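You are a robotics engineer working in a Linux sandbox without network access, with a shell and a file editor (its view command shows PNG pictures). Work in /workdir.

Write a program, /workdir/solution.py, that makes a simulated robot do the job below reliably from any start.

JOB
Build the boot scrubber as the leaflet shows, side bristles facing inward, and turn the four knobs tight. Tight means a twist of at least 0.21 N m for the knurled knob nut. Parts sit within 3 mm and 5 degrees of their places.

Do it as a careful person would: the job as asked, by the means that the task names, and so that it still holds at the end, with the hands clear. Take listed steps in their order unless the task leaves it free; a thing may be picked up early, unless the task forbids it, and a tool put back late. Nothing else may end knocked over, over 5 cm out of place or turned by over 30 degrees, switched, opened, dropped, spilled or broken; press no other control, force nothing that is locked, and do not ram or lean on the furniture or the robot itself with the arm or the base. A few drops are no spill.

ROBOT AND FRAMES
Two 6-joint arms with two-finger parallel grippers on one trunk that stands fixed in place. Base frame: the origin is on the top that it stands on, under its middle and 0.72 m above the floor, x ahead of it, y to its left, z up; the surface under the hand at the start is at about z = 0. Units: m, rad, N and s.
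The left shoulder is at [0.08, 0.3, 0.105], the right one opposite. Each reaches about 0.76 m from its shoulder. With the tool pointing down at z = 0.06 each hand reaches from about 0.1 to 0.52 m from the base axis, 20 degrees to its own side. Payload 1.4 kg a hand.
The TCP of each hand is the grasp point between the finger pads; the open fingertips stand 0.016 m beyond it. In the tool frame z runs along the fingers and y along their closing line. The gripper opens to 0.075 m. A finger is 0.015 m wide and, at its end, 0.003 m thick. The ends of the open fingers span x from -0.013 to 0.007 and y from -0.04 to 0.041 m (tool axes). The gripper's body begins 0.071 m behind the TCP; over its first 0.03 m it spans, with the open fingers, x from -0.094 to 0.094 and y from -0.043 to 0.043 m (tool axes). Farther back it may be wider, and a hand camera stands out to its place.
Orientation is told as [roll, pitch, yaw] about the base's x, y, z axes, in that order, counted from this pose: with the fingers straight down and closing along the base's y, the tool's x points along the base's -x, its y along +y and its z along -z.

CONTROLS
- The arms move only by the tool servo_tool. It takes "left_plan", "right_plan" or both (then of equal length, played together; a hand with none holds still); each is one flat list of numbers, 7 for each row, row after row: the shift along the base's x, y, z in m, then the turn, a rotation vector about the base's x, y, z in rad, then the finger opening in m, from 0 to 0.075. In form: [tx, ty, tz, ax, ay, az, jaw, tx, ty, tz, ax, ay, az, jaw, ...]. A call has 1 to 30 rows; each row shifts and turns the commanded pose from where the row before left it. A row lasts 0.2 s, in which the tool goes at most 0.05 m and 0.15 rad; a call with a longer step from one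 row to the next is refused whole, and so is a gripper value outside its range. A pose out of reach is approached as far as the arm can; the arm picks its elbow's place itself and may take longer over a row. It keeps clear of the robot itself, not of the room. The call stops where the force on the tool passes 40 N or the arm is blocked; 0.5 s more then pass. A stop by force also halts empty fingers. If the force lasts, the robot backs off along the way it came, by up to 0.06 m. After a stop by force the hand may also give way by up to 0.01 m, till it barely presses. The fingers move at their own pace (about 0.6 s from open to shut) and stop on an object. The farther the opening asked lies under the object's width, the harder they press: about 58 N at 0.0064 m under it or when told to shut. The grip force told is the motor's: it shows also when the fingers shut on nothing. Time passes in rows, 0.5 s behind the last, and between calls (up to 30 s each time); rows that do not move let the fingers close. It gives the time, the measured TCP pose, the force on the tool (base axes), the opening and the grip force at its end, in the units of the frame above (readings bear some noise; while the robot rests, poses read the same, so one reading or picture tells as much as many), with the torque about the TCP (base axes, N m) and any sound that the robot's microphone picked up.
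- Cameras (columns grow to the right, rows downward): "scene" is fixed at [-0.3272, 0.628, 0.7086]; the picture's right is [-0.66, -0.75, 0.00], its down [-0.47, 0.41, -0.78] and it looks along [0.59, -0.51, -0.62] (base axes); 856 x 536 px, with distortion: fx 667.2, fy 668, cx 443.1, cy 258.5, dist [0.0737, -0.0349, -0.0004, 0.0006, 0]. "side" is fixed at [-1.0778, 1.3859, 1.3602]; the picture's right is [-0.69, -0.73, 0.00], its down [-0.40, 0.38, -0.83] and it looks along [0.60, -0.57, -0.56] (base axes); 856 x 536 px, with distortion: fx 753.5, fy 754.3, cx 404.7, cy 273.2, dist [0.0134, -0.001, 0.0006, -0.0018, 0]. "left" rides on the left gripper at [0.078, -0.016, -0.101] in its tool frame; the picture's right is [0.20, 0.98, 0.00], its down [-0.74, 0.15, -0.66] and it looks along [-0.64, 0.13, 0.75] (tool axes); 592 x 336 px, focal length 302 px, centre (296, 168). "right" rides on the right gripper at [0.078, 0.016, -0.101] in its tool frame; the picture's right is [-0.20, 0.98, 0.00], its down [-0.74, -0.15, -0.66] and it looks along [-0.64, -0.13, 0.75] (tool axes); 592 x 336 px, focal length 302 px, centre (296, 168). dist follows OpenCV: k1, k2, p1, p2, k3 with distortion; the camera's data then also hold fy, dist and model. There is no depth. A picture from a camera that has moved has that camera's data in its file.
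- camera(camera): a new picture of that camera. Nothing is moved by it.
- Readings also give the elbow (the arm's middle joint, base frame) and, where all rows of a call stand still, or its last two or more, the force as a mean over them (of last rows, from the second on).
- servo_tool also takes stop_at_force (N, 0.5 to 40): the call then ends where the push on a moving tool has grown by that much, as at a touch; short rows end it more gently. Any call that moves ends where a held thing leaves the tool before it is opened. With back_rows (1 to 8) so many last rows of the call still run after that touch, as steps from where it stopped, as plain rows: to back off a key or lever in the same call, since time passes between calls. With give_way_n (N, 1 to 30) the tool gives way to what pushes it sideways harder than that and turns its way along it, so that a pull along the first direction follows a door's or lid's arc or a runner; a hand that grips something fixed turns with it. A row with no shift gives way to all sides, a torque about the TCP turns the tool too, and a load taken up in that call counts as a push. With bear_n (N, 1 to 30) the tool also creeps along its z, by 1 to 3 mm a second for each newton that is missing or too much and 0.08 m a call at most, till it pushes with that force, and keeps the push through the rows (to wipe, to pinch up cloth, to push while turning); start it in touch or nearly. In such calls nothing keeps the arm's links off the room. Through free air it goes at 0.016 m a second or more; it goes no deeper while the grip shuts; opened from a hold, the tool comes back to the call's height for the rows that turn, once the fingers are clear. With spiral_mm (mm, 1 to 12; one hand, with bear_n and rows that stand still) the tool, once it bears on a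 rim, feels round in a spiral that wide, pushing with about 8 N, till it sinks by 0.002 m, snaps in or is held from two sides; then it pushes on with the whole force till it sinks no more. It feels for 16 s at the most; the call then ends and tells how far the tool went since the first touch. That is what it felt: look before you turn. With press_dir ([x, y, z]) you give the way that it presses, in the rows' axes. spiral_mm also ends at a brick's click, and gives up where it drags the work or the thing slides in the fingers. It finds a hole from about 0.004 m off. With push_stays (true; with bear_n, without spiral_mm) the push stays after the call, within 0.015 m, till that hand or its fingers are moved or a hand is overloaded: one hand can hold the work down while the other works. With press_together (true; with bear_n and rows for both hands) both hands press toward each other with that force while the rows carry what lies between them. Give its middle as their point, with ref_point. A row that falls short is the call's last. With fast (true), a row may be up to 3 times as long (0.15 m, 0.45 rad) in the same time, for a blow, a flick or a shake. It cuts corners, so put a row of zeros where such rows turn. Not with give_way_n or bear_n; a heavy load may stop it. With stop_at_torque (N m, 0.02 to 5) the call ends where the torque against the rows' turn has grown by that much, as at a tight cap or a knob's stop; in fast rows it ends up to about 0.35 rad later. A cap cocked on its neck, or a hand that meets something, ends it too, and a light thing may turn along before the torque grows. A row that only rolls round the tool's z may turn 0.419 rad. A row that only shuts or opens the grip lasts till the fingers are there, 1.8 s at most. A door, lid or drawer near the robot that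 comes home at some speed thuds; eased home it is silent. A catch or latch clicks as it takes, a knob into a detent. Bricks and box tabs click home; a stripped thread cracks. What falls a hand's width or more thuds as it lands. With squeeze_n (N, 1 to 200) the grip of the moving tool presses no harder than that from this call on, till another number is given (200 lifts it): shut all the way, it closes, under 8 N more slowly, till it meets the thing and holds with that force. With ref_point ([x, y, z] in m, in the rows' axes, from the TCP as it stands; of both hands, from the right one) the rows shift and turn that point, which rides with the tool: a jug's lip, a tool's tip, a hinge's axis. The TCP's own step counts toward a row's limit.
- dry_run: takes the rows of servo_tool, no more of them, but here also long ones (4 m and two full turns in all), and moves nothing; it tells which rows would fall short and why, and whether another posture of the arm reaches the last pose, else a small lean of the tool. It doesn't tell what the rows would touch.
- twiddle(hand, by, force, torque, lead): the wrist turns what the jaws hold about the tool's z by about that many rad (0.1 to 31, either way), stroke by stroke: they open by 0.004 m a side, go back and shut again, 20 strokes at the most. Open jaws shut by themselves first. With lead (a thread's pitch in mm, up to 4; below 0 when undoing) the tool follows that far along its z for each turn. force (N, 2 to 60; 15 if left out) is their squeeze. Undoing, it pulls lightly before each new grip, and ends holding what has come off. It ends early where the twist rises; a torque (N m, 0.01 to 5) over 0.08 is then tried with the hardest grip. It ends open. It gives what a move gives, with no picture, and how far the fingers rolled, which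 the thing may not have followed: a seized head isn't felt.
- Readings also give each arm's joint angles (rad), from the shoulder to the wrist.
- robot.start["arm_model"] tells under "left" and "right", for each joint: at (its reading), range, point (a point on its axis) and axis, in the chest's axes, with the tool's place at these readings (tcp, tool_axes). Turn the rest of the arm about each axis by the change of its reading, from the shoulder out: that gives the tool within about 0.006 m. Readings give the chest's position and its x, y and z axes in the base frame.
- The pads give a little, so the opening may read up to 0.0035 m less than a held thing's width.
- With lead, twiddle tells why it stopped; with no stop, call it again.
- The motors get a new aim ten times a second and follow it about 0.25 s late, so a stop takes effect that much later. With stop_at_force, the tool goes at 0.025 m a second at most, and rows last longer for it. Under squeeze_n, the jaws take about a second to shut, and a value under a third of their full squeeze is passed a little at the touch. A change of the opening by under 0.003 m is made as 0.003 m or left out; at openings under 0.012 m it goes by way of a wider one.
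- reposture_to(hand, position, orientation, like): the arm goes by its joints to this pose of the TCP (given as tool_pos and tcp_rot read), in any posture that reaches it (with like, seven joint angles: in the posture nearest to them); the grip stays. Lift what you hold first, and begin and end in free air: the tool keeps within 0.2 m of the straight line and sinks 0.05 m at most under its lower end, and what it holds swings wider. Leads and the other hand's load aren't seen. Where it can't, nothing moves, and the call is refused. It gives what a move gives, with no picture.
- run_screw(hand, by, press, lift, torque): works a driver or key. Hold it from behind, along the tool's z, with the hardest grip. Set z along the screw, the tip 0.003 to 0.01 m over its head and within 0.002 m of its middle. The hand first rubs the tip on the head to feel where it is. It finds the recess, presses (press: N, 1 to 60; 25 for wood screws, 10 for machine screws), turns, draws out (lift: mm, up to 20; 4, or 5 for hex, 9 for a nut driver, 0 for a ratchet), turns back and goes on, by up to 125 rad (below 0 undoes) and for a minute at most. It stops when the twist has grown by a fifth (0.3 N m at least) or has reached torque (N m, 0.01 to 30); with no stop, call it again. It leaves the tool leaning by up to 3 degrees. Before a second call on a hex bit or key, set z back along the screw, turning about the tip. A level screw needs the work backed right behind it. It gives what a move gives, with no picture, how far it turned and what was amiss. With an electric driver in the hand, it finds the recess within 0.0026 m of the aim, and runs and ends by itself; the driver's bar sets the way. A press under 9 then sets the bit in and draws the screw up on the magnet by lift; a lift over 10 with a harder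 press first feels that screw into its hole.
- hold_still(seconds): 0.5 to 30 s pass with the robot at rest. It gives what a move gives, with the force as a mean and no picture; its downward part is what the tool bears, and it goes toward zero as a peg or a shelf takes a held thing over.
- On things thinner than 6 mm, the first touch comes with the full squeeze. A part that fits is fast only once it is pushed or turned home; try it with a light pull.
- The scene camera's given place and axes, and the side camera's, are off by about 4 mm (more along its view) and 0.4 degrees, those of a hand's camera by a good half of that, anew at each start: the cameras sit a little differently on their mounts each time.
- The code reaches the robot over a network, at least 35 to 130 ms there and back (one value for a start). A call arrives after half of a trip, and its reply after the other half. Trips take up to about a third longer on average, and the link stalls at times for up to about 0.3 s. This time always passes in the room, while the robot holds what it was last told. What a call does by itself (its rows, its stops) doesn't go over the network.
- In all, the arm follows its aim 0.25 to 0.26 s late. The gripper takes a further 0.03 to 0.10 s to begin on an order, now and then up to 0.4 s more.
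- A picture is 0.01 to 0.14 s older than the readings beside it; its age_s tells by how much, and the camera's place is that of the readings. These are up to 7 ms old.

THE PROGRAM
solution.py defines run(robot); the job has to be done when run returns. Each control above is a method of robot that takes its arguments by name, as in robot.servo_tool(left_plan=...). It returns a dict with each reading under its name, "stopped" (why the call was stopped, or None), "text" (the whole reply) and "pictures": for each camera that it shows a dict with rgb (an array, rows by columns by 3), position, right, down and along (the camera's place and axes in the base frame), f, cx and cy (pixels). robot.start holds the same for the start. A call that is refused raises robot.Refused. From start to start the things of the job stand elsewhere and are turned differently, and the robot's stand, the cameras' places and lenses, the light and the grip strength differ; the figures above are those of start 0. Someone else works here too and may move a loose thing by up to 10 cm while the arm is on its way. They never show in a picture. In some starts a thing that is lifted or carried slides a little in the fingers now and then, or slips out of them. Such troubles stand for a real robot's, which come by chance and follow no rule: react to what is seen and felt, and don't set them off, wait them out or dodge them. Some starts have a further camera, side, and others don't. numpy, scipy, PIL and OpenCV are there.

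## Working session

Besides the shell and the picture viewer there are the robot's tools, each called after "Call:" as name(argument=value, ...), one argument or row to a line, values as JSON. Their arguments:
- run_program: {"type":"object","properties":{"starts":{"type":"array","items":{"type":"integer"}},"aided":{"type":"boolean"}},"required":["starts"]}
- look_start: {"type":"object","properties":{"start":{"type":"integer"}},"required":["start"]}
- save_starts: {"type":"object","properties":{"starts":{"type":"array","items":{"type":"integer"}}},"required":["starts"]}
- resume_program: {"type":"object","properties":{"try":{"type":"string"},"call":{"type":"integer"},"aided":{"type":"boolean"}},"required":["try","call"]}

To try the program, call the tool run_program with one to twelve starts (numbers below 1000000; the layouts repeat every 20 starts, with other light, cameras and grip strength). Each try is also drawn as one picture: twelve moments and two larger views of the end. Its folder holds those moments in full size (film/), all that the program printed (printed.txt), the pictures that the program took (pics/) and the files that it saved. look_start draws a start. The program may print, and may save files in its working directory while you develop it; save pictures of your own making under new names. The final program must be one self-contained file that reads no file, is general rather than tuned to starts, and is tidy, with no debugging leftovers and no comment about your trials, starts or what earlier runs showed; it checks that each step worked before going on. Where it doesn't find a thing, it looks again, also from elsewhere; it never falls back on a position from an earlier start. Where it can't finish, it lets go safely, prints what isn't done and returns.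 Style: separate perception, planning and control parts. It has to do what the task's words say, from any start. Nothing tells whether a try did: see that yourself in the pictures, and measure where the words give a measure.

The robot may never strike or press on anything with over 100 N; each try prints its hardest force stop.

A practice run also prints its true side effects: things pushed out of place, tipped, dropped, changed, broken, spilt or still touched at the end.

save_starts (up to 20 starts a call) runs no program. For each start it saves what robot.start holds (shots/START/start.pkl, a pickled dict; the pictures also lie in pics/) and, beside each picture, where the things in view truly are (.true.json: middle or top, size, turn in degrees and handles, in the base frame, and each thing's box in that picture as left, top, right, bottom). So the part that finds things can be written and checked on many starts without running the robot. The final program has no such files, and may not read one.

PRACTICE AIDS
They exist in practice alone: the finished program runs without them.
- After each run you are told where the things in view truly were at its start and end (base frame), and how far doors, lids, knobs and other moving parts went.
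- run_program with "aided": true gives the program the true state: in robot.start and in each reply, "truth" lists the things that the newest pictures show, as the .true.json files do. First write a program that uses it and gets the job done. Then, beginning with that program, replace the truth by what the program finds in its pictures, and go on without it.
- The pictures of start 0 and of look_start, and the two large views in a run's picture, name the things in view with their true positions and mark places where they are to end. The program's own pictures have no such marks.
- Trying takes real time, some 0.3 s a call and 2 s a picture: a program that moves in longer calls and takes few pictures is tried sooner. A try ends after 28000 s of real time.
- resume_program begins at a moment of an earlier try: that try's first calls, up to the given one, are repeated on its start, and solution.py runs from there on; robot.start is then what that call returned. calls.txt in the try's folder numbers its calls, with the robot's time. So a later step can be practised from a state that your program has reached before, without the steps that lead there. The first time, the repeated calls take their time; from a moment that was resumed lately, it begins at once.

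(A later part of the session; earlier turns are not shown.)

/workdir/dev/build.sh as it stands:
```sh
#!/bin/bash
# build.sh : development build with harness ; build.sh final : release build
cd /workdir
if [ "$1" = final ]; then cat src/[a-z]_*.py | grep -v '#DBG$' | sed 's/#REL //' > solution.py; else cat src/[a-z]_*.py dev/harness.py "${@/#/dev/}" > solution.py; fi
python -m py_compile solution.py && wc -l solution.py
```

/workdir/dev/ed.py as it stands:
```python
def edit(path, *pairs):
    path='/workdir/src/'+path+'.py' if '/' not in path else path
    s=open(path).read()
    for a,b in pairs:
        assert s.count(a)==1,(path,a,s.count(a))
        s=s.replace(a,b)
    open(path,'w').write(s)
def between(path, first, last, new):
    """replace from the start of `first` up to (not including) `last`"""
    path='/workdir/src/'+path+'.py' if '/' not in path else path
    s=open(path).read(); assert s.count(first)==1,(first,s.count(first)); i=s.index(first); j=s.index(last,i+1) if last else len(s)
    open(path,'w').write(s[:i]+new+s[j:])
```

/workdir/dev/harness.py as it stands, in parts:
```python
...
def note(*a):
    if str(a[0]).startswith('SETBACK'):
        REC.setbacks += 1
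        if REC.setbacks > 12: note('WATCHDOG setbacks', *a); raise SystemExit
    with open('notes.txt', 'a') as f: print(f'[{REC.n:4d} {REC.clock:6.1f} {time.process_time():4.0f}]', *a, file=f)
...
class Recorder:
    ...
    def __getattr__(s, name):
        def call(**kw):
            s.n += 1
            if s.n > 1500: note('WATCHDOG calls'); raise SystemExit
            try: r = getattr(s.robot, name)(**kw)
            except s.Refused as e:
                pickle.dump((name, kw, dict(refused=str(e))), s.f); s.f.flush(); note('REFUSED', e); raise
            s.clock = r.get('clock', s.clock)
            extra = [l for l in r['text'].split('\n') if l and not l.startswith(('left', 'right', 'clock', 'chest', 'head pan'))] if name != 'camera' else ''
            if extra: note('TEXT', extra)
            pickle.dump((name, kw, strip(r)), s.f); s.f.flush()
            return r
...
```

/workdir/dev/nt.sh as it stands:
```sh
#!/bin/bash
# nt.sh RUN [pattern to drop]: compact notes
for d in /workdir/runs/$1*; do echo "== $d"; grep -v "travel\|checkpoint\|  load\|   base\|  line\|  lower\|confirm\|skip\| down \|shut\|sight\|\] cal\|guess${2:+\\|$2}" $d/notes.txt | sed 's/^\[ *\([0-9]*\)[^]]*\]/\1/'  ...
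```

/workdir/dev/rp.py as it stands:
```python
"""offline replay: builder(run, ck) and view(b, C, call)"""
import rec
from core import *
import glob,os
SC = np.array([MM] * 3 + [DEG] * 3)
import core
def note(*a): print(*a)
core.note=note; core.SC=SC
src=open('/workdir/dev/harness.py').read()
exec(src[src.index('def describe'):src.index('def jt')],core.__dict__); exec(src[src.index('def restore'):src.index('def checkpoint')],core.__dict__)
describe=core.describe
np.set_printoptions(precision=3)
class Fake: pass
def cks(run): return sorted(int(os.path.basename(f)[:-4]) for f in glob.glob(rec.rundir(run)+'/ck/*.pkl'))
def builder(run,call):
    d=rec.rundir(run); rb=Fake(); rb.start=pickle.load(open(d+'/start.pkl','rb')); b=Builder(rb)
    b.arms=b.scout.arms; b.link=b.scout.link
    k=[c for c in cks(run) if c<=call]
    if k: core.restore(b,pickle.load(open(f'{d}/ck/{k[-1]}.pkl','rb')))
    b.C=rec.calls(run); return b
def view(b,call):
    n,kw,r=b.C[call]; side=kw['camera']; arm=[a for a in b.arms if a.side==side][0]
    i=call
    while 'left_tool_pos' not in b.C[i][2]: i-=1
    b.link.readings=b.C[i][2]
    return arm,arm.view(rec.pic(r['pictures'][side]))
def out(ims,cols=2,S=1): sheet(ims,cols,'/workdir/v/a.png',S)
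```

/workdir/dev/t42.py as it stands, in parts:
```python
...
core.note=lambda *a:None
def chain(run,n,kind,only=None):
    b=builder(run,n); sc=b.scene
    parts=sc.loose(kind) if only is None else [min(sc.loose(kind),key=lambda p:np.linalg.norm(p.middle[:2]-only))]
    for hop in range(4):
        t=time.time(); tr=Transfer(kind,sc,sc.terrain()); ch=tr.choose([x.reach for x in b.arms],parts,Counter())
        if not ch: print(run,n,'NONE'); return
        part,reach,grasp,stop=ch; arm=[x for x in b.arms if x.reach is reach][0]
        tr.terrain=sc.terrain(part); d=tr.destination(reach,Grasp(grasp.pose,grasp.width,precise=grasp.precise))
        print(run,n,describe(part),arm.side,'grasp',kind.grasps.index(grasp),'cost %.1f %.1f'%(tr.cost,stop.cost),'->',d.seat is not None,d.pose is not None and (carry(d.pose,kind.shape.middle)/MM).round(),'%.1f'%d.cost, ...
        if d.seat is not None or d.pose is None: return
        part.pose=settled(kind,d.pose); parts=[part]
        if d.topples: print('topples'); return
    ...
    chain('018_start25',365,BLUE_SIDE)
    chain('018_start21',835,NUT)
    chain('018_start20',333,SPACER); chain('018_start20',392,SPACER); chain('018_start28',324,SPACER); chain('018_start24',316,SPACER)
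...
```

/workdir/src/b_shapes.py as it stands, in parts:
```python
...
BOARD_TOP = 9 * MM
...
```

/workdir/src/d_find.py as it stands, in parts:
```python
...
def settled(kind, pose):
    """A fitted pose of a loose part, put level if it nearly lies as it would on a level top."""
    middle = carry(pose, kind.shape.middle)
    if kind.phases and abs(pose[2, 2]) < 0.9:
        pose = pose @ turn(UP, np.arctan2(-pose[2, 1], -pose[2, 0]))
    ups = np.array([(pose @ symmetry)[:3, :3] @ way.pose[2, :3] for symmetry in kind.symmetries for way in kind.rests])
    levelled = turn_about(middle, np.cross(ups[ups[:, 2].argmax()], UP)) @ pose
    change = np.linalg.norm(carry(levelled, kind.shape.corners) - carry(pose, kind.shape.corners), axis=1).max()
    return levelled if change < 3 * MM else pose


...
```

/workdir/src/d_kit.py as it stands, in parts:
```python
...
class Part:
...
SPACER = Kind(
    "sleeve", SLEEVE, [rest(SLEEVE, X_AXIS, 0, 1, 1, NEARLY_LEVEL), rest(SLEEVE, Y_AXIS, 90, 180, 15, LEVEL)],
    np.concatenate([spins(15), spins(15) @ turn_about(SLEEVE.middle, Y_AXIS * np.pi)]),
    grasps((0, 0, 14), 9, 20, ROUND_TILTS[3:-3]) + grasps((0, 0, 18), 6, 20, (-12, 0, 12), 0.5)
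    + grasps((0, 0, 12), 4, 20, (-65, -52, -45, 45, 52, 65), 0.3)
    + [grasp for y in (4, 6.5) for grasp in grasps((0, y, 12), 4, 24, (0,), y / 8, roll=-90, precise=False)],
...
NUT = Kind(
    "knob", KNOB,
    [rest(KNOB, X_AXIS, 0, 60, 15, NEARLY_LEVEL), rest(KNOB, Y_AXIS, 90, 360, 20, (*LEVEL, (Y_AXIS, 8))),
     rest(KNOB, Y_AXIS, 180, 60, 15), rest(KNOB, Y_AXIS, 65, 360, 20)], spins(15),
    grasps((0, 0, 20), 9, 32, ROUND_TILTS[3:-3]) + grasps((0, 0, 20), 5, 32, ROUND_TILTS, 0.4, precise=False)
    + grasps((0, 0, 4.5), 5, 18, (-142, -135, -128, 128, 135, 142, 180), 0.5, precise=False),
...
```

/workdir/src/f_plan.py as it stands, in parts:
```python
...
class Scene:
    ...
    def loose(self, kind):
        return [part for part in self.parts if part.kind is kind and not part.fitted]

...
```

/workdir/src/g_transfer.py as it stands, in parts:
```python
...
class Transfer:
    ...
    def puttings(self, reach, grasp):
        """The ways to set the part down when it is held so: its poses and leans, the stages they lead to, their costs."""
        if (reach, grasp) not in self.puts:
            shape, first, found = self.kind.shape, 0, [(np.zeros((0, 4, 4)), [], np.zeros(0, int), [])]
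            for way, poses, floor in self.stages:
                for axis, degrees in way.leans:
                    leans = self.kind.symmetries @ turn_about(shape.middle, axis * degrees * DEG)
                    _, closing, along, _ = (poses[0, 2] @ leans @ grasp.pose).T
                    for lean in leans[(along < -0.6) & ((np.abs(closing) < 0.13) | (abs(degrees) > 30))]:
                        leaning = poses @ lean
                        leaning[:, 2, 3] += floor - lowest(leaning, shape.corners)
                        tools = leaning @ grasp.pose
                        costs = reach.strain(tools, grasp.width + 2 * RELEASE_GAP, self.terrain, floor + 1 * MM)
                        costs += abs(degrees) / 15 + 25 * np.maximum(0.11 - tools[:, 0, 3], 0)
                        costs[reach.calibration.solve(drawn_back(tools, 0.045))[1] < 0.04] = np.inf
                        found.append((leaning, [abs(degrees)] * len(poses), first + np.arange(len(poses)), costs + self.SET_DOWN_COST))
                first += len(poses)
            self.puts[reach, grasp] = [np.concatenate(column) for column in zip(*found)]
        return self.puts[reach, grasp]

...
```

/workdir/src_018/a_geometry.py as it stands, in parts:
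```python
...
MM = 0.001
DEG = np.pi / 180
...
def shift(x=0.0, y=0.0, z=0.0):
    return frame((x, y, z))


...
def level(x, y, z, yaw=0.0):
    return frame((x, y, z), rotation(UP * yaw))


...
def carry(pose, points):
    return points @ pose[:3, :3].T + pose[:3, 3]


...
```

```bash
cd /workdir/dev; python - <<'EOF'
from ed import *
edit('g_transfer',('''25 * np.maximum(0.11 - tools[:, 0, 3], 0)''','''25 * np.maximum(0.1 - poses[:, 0, 3], 0)'''))
s=open('t42.py').read()
s=s.replace("def chain(run,n,kind,only=None):\n    b=builder(run,n); sc=b.scene\n","def chain(run,n,kind,only=None,add=None):\n    b=builder(run,n); sc=b.scene\n    if add is not None: sc.parts.append(Part(kind,add))\n    if not sc.loose(kind): print(run,n,'no loose'); return\n")
s=s.replace("chain('018_start21',835,NUT)","chain('018_start21',835,NUT,add=level(0.468,-0.458,BOARD_TOP,0)@NUT.rests[2].pose)\n    for y in range(0,360,45): chain('018_start21',835,NUT,add=level(0.468,-0.458,BOARD_TOP,y*DEG)@NUT.rests[1].pose)")
open('t42.py','w').write(s)
EOF
python t42.py
```

```text
018_start24 410 yellow side brush [ 283.726 -286.656   26.316] yaw 180 tilt 0 right grasp 37 cost 4.0 0.0 -> False [ 288. -124.   25.] 3.9 1s
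018_start24 410 yellow side brush [ 287.913 -124.114   25.   ] yaw 180 tilt 0 left grasp 39 cost 0.7 0.5 -> True [331. 143. 102.] 0.2 0s
018_start23 412 yellow side brush [ 280.199 -283.821   24.963] yaw 180 tilt 0 right grasp 37 cost 4.5 0.0 -> False [ 283. -123.   25.] 4.5 1s
018_start23 412 yellow side brush [ 283.267 -122.623   25.   ] yaw 180 tilt 0 left grasp 38 cost 1.0 0.8 -> True [325. 145. 102.] 0.2 0s
018_start36 456 yellow side brush [ 326.642 -287.078   25.425] yaw 180 tilt 0 right grasp 37 cost 4.3 0.0 -> False [ 328. -126.   25.] 4.3 1s
018_start36 456 yellow side brush [ 328.258 -125.605   25.   ] yaw 180 tilt 0 left grasp 39 cost 1.1 0.9 -> True [373. 141. 102.] 0.2 0s
018_start21 422 yellow side brush [ 329.601 -445.63    23.278] yaw 147 tilt 5 right grasp 39 cost 4.3 0.3 -> False [120.   0.  16.] 4.0 1s
018_start21 422 yellow side brush [120.   0.  16.] yaw -90 tilt 0 left grasp 19 cost 1.0 0.3 -> True [337. -24. 102.] 0.6 0s
018_start20 549 yellow side brush [ 269.456 -287.267   26.051] yaw -180 tilt 0 right grasp 36 cost 4.8 0.0 -> False [  45. -125.   16.] 4.8 1s
018_start20 549 yellow side brush [  45. -125.   16.] yaw 23 tilt 0 left grasp 31 cost 0.5 0.3 -> True [316. 142. 102.] 0.2 0s
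018_start25 365 blue side brush [ 253.526 -197.031   26.319] yaw 175 tilt 0 right grasp 38 cost 4.1 0.2 -> False [120.   0.  16.] 3.8 1s
018_start25 365 blue side brush [120.   0.  16.] yaw -90 tilt 0 left grasp 18 cost 0.8 0.3 -> True [319. -25.  70.] 0.5 0s
018_start21 835 knob [ 468.   -458.     21.75] yaw 180 tilt 180 right grasp 29 cost 10.4 1.2 -> False [120.   0.  17.] 9.2 4s
018_start21 835 knob [120.      0.     17.124] yaw -90 tilt 90 left grasp 0 cost 5.5 1.0 -> False [291. 374.  23.] 4.5 4s
018_start21 835 knob [290.829 373.555  23.001] yaw 135 tilt 9 left grasp 6 cost 0.8 0.1 -> True [421. 163. 141.] 0.7 0s
018_start21 835 knob [ 468.  -458.    24.5] yaw 0 tilt 90 right grasp 23 cost 10.1 1.6 -> False [120.   0.  16.] 8.5 4s
018_start21 835 knob [120.    0.   15.5] yaw 90 tilt 90 left grasp 0 cost 5.5 1.0 -> False [291. 374.  23.] 4.5 4s
018_start21 835 knob [290.829 373.555  23.001] yaw 135 tilt 9 left grasp 6 cost 0.8 0.1 -> True [421. 163. 141.] 0.7 0s
018_start21 835 knob [ 468.  -458.    24.5] yaw 45 tilt 90 right grasp 23 cost 10.0 1.5 -> False [120.   0.  16.] 8.5 4s
018_start21 835 knob [120.    0.   15.5] yaw 90 tilt 90 left grasp 0 cost 5.5 1.0 -> False [291. 374.  23.] 4.5 4s
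018_start21 835 knob [290.829 373.555  23.001] yaw 135 tilt 9 left grasp 6 cost 0.8 0.1 -> True [421. 163. 141.] 0.7 0s
018_start21 835 knob [ 468.  -458.    24.5] yaw 90 tilt 90 right grasp 0 cost 5.7 1.1 -> False [120. -80.  14.] 4.6 4s
018_start21 835 knob [120.    -80.     14.001] yaw -45 tilt 9 left grasp 6 cost 1.2 0.5 -> True [421. 163. 141.] 0.7 0s
018_start21 835 knob [ 468.  -458.    24.5] yaw 135 tilt 90 right grasp 0 cost 5.7 1.1 -> False [120. -80.  14.] 4.6 4s
018_start21 835 knob [120.    -80.     14.001] yaw -45 tilt 9 left grasp 6 cost 1.2 0.5 -> True [421. 163. 141.] 0.7 0s
018_start21 835 knob [ 468.  -458.    24.5] yaw 180 tilt 90 right grasp 11 cost 6.7 1.5 -> False [120. -80.  14.] 5.2 4s
018_start21 835 knob [120.    -80.     14.001] yaw -45 tilt 9 left grasp 6 cost 1.2 0.5 -> True [421. 163. 141.] 0.7 0s
018_start21 835 knob [ 468.  -458.    24.5] yaw -135 tilt 90 right grasp 9 cost 10.0 1.5 -> False [ 292. -200.   24.] 8.5 4s
018_start21 835 knob [ 291.767 -199.516   24.5  ] yaw 158 tilt 90 right grasp 0 cost 5.6 1.0 -> False [120. -80.  14.] 4.6 4s
018_start21 835 knob [120.    -80.     14.001] yaw -45 tilt 9 left grasp 6 cost 1.2 0.5 -> True [421. 163. 141.] 0.7 0s
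018_start21 835 knob [ 468.  -458.    24.5] yaw -90 tilt 90 right grasp 27 cost 9.6 1.1 -> False [120.   0.  16.] 8.5 4s
018_start21 835 knob [120.    0.   15.5] yaw 90 tilt 90 left grasp 0 cost 5.5 1.0 -> False [291. 374.  23.] 4.5 4s
018_start21 835 knob [290.829 373.555  23.001] yaw 135 tilt 9 left grasp 6 cost 0.8 0.1 -> True [421. 163. 141.] 0.7 0s
018_start21 835 knob [ 468.  -458.    24.5] yaw -45 tilt 90 right grasp 27 cost 9.6 1.1 -> False [120.   0.  16.] 8.5 4s
018_start21 835 knob [120.    0.   15.5] yaw 90 tilt 90 left grasp 0 cost 5.5 1.0 -> False [291. 374.  23.] 4.5 4s
018_start21 835 knob [290.829 373.555  23.001] yaw 135 tilt 9 left grasp 6 cost 0.8 0.1 -> True [421. 163. 141.] 0.7 0s
018_start20 333 NONE
018_start20 392 no loose
018_start28 324 sleeve [513.275 510.049  10.72 ] yaw 14 tilt 90 left grasp 19 cost 9.3 2.6 -> False [120.   0.  10.] 6.8 3s
018_start28 324 sleeve [120.   -0.   10.1] yaw -36 tilt 90 right grasp 14 cost 3.5 1.5 -> True [402. -46.  72.] 2.0 0s
018_start24 316 sleeve [517.374 474.982  12.343] yaw 1 tilt 90 left grasp 18 cost 7.6 0.9 -> False [120. 150.  10.] 6.8 3s
018_start24 316 sleeve [120.  150.   10.1] yaw 112 tilt 90 right grasp 13 cost 3.7 1.0 -> True [415. -43.  72.] 2.7 3s
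018_start20 876 knob [ 464.263 -465.265   13.529] yaw -1 tilt 0 right grasp 4 cost 4.1 0.4 -> False [120.   0.  13.] 3.7 4s
018_start20 876 knob [120.     0.    12.75] yaw 75 tilt 0 left grasp 6 cost 0.7 0.2 -> True [401. 156. 141.] 0.6 0s
018_start23 728 knob [ 453.078 -102.269   19.212] yaw -1 tilt 0 right grasp 8 cost 5.5 1.4 -> False [120. -80.  13.] 4.1 4s
018_start23 728 knob [120.   -80.    12.75] yaw 135 tilt 0 left grasp 6 cost 0.8 0.2 -> True [410. 159. 141.] 0.6 0s
```

```bash
cd /workdir/dev; cat > t43.py <<'EOF'
from t42 import *
b=builder('018_start20',333); print(cks('018_start20')); print([describe(p) for p in b.scene.loose(SPACER)])
chain('018_start20',333,SPACER,add=level(.5039,.3699,0,2*DEG)@SPACER.rests[1].pose)
chain('018_start20',392,SPACER,add=level(.4997,.3292,0.002,-6*DEG)@SPACER.rests[1].pose)
chain('018_start20',392,SPACER,add=level(.4997,.3292,0.0,-6*DEG)@SPACER.rests[1].pose)
EOF
python t43.py; W=150 bash nt.sh 018_start20 | grep -E "sleeve" | head -40
```

```text
[56, 89, 112, 134, 145, 187, 207, 234, 264, 288, 320, 327, 349, 383, 385, 409, 440, 464, 489, 525, 549, 565, 591, 621, 685, 712, 787, 811, 874, 892, 914, 991, 1014, 1072, 1120, 1139, 1151, 1163]
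['sleeve [501.014 330.118   9.118] yaw -7 tilt 90']
018_start20 333 sleeve [503.9 369.9  10.1] yaw 2 tilt 90 left grasp 18 cost 6.2 0.9 -> False [120. 150.  10.] 5.3 3s
018_start20 333 sleeve [120.  150.   10.1] yaw -107 tilt 90 right grasp 13 cost 2.2 1.0 -> True [231. -44.  72.] 1.2 0s
018_start20 392 sleeve [499.7 329.2  12.1] yaw -6 tilt 90 left grasp 19 cost 10.0 3.8 -> False [303. 271.  19.] 6.2 3s
018_start20 392 sleeve [302.988 270.563  19.1  ] yaw -60 tilt 90 left grasp 13 cost 3.2 0.7 -> True [401. -44.  72.] 2.4 0s
018_start20 392 sleeve [499.7 329.2  10.1] yaw -6 tilt 90 left grasp 19 cost 12.3 6.1 -> False [303. 271.  19.] 6.2 3s
018_start20 392 sleeve [302.988 270.563  19.1  ] yaw -60 tilt 90 left grasp 13 cost 3.2 0.7 -> True [401. -44.  72.] 2.4 0s
89 find sleeve 0.48 0.7 sleeve [452. 500.5 22.9] yaw -0 tilt 1
89 find sleeve 0.36 0.69 sleeve [409.7 374.3 23.8] yaw -0 tilt 1
89 find sleeve 0.28 0.53 sleeve [501.8 369.1 15.6] yaw -39 tilt 88
89 find sleeve 0.27 0.52 sleeve [501. 330.1 9.1] yaw -51 tilt 89
264 PICK left sleeve [409.7 374.3 23.8] yaw -0 tilt 0 grasp 2 cost 0.6 0.1
279 peck sleeve [0. 0.] seen [10.7] at [-0. -0.5] tool z 138.6
286 VERIFY sleeve 1 0.55 15 [ 0.4 0.6 -0.8] [1.1] [3.3]
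288 VERIFY sleeve 2 0.78 57 [0.1 0.9 0.6] [1.1] [0.6]
288 PICK left sleeve [452. 500.5 22.9] yaw -0 tilt 0 grasp 2 cost 1.0 0.3
306 peck sleeve [0. 0.] seen [-1.1] at [ 2.6 -2.5] tool z 150.0
313 peck sleeve [ 0.1 -0.2] seen [9.3] at [ 0.6 -0.5] tool z 139.8
320 VERIFY sleeve 1 0.84 32 [ 0.7 -0.2 1.8] [1.9] [1.9]
320 PICK left sleeve [501.8 369.1 15.6] yaw 1 tilt 90 grasp 13 cost 4.8 2.4
324 SETBACK not where it was seen: sleeve
333 find sleeve 0.15 0.55 sleeve [503.9 369.9 9.9] yaw -19 tilt 86
333 PICK left sleeve [503.9 369.9 9.9] yaw 2 tilt 90 grasp 18 cost 5.8 0.9
350 PICK right sleeve [120.4 0.5 10.6] yaw -90 tilt 90 grasp 14 cost 1.5 0.7
368 peck sleeve [0. 0.] seen [8.7] at [0.9 0.5] tool z 139.4
369 JAM sleeve 62 (0, 0)
371 JAM sleeve 63 (3, 0)
373 JAM sleeve 62 (-3, 0)
375 JAM sleeve 63 (0, 2.5)
383 VERIFY sleeve 1 0.84 43 [ 0.1 -0.1 0.7] [0.7] [1.3]
383 SETBACK no way was found to take a sleeve to its seat
392 find sleeve 0.24 0.53 sleeve [499.7 329.2 12.2] yaw 22 tilt 86
392 PICK left sleeve [499.7 329.2 12.2] yaw -6 tilt 90 grasp 19 cost 9.1 3.8
410 PICK right sleeve [122.1 0. 10.5] yaw -90 tilt 90 grasp 14 cost 2.0 0.7
428 peck sleeve [0. 0.] seen [7.2] at [ 0.5 -1.2] tool z 139.2
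429 JAM sleeve 74 (0, 0)
431 JAM sleeve 74 (3, 0)
440 VERIFY sleeve 1 0.93 31 [ 0.3 -0.1 1.2] [1.2] [2.6]
```

```bash
cd /workdir/dev; python - <<'EOF'
from ed import *
edit('d_find',
('''    """A fitted pose of a loose part, put level if it nearly lies as it would on a level top."""''','''    """A fitted pose of a loose part, no lower than the bench, and level if it nearly lies as it would on a level top."""'''),
('''    return levelled if change < 3 * MM else pose
''','''    pose = levelled if change < 3 * MM else pose
    return shift(z=max(-carry(pose, kind.shape.corners)[:, 2].min(), 0)) @ pose
'''))
edit('/workdir/dev/harness.py',('REC.setbacks > 12','REC.setbacks > 16'),('s.n > 1500','s.n > 1650'))
EOF
cat mock.py | head -70; (timeout 500 python mock.py 017_start9 74 > /tmp/mock.log 2>&1; grep -E "PICK|SETBACK|FAIL|CRASH|Error|TIGHT" /tmp/mock.log | cut -c1-150 | head -50; tail -3 /tmp/mock.log | cut -c1-200)
```

```text
"""control-flow smoke test: ideal robot, perception stubbed"""
import sys
from rp import *
import core
run=sys.argv[1]; call=int(sys.argv[2])
b=builder(run,call)
core.jt=lambda a:''
core.checkpoint=lambda b:None
log=open('/tmp/mock.log','w'); N=[0]
def note(*a): print(N[0],*a,file=log); log.flush()
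core.note=note
class Refused(Exception): pass
class Mock:
    Refused=Refused
    def __init__(s): s.r=dict(b.link.readings); s.start=b.link.robot.start; s.tw=0
    def camera(s,camera):
        N[0]+=1
        P=dict(s.start['pictures'][camera])
        if camera in('left','right'):
            T=toolT(s.r,camera)@inverse(toolT(s.start,camera))@camT(P)
            P.update(position=T[:3,3],right=T[:3,0],down=T[:3,1],along=T[:3,2])
        return dict(pictures={camera:P},text='')
    def servo_tool(s,**kw):
        N[0]+=1
        side='left' if 'left_plan' in kw else 'right'; arm=[a for a in b.arms if a.side==side][0]
        rows=np.reshape(kw[side+'_plan'],(-1,7)); T=toolT(s.r,side); stopped=None
        assert len(rows)<=30
        assert np.linalg.norm(rows[:,:3],axis=1).max()<=0.05 and np.linalg.norm(rows[:,3:6],axis=1).max()<=0.15,rows
        import inspect
        if any(f.function=='start_knob' for f in inspect.stack()[:6]) and 0.012<rows[:,2].sum()<0.014: rows=rows*[0,0,0,0,0,0,1]
        for row in rows: T=frame(T[:3,3]+row[:3],rotation(row[3:6])@T[:3,:3])
        r=s.r=dict(s.r)
        r[side+'_tool_pos']=T[:3,3]; r[side+'_tcp_rot']=Rotation.from_matrix(T[:3,:3]@TOOL_DOWN.T).as_euler('xyz')
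        q,m=arm.calibration.chain.solve(T)[:2]
        j=np.array(r[side+'_joint angles']); j[JOINTS]=q; r[side+'_joint angles']=j
        jaw=rows[-1,6]
        import inspect
        if jaw==0:
            w=r[side+'_opening']
            for f in inspect.stack():
                L=f.frame.f_locals
                if f.function=='pick': w=L['grasp'].width
                if f.function=='screw': w=0.032
            r[side+'_opening']=w
        else: r[side+'_opening']=jaw; s.tw=0
        if kw.get('stop_at_torque'):
            for f in inspect.stack():
                if f.function=='screw' and f.frame.f_locals['knob'].pose[2,3]<0.1183: stopped='torque'; s.tw=0.2
        elif s.tw: s.tw+=0.1
        r[side+'_wrist_torque']=[0,0,s.tw]
        r['stopped']=stopped; r['text']=''
        return r
b.link.robot=Mock()
core.fit_shape=lambda shape,pose,prior,views,bodies=(),widths=None,expected=None: Fit(pose if expected is None else expected,np.eye(6)*1e8,np.full(3,50.),np.full(3,55.))
b.scout.find_base=lambda:None
core.Builder=lambda r:b
t=time.time()
core.run(b.link.robot); print('calls',N[0],'time',time.time()-t)
if len(sys.argv)>3:
    arm=b.arms[0]; print(arm.joints, arm.load and arm.load.kind.name, arm.pose, arm.calibration.solve(arm.pose))
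    T=b.scene.terrain(arm.load); P=arm.points()
    print('room',T.room(arm.pose[None],P),'lowest',lowest(arm.pose[None],P))
    print([ (h,T.room((shift(z=h)@arm.pose)[None],P)[0], arm.calibration.solve(shift(z=h)@arm.pose)[1]) for h in (0,.004,.02,.05)])
    print('all', b.scene.terrain().room(arm.pose[None],P))
    for s in (0,.1,.25,.5,1):
        q=arm.joints+s*(arm.reach.high-arm.joints)*[0,1,1,1,1,0]; t=arm.calibration.tool(q); print(s,t[:3,3],T.room(t[None],P),lowest(t[None],P))
    for p in b.scene.parts: print(describe(p))
17 PICK left red sole brush [285.393 300.815  31.828] yaw -0 tilt 0 grasp 3 cost 0.9 0.5
34 PICK left red sole brush [240.267 366.85   30.799] yaw 175 tilt 0 grasp 9 cost 1.0 0.0
52 PICK left scraper bar [285.195 434.249  25.365] yaw -0 tilt 0 grasp 3 cost 1.2 0.0
73 PICK left scraper bar [266.81  524.491  26.905] yaw 153 tilt 7 grasp 4 cost 2.2 0.3
94 PICK left sleeve [385.744 370.91   23.211] yaw -1 tilt 0 grasp 6 cost 0.7 0.1
115 PICK left sleeve [435.929 252.729  22.183] yaw -0 tilt 0 grasp 2 cost 1.0 0.2
140 PICK left sleeve [489.509 410.051  24.763] yaw -1 tilt 0 grasp 6 cost 1.2 0.3
162 PICK left sleeve [492.852 466.016  24.198] yaw 0 tilt 0 grasp 7 cost 2.5 0.5
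185 PICK right blue side brush [ 285.579 -201.607   27.64 ] yaw -0 tilt 9 grasp 18 cost 2.0 1.7
208 PICK left blue side brush [ 285.734 -120.682   23.664] yaw -180 tilt 8 grasp 33 cost 1.5 1.0
231 PICK right yellow side brush [ 295.108 -443.867   23.641] yaw 115 tilt 3 grasp 38 cost 4.0 0.1
247 PICK left yellow side brush [119.947  -0.025  16.   ] yaw -90 tilt 0 grasp 18 cost 0.9 0.3
269 PICK right yellow side brush [ 285.483 -284.245   25.209] yaw 180 tilt 0 grasp 36 cost 4.7 0.0
286 PICK left yellow side brush [  44.963 -125.04    16.   ] yaw 22 tilt 0 grasp 38 cost 0.4 0.2
308 PICK right knob [ 398.134 -370.848   21.501] yaw 4 tilt 0 grasp 6 cost 0.2 0.1
393 PICK right knob [ 434.569 -288.516   21.437] yaw 42 tilt 0 grasp 6 cost 0.9 0.2
485 PICK right knob [ 451.57  -202.111   21.869] yaw 0 tilt 0 grasp 8 cost 2.5 0.8
566 PICK right knob [ 451.902 -131.211   20.496] yaw 0 tilt 0 grasp 7 cost 4.3 0.4
582 PICK left knob [119.94   79.965  12.75 ] yaw 105 tilt 0 grasp 6 cost 0.7 0.1
691 TIGHTENED 419 True
715 TIGHTENED 402 True
733 TIGHTENED 342 True
758 TIGHTENED 374 True
769 TIGHTENED 104 True
781 TIGHTENED 102 True
791 TIGHTENED 102 True
804 TIGHTENED 104 True
815 TIGHTENED 104 True
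826 TIGHTENED 102 True
836 TIGHTENED 102 True
849 TIGHTENED 104 True
860 TIGHTENED 104 True
871 TIGHTENED 102 True
881 TIGHTENED 102 True
894 TIGHTENED 104 True
905 TIGHTENED 104 True
916 TIGHTENED 102 True
926 TIGHTENED 102 True
939 TIGHTENED 104 True
950 TIGHTENED 104 True
961 TIGHTENED 102 True
971 TIGHTENED 102 True
984 TIGHTENED 104 True
995 TIGHTENED 104 True
1006 TIGHTENED 102 True
1016 TIGHTENED 102 True
1029 TIGHTENED 104 True
1040 TIGHTENED 104 True
1051 TIGHTENED 102 True
1061 TIGHTENED 102 True
1151 FAILURE trying again doesn't help
1151 rise left 8.000000000000007
1152 travel left [289.202 410.086 269.916] 16
```

```bash
cd /workdir; rm -f dev/STOP; rm -rf src_019; cp -r src src_019; bash dev/build.sh
```

```text
2391 solution.py
```

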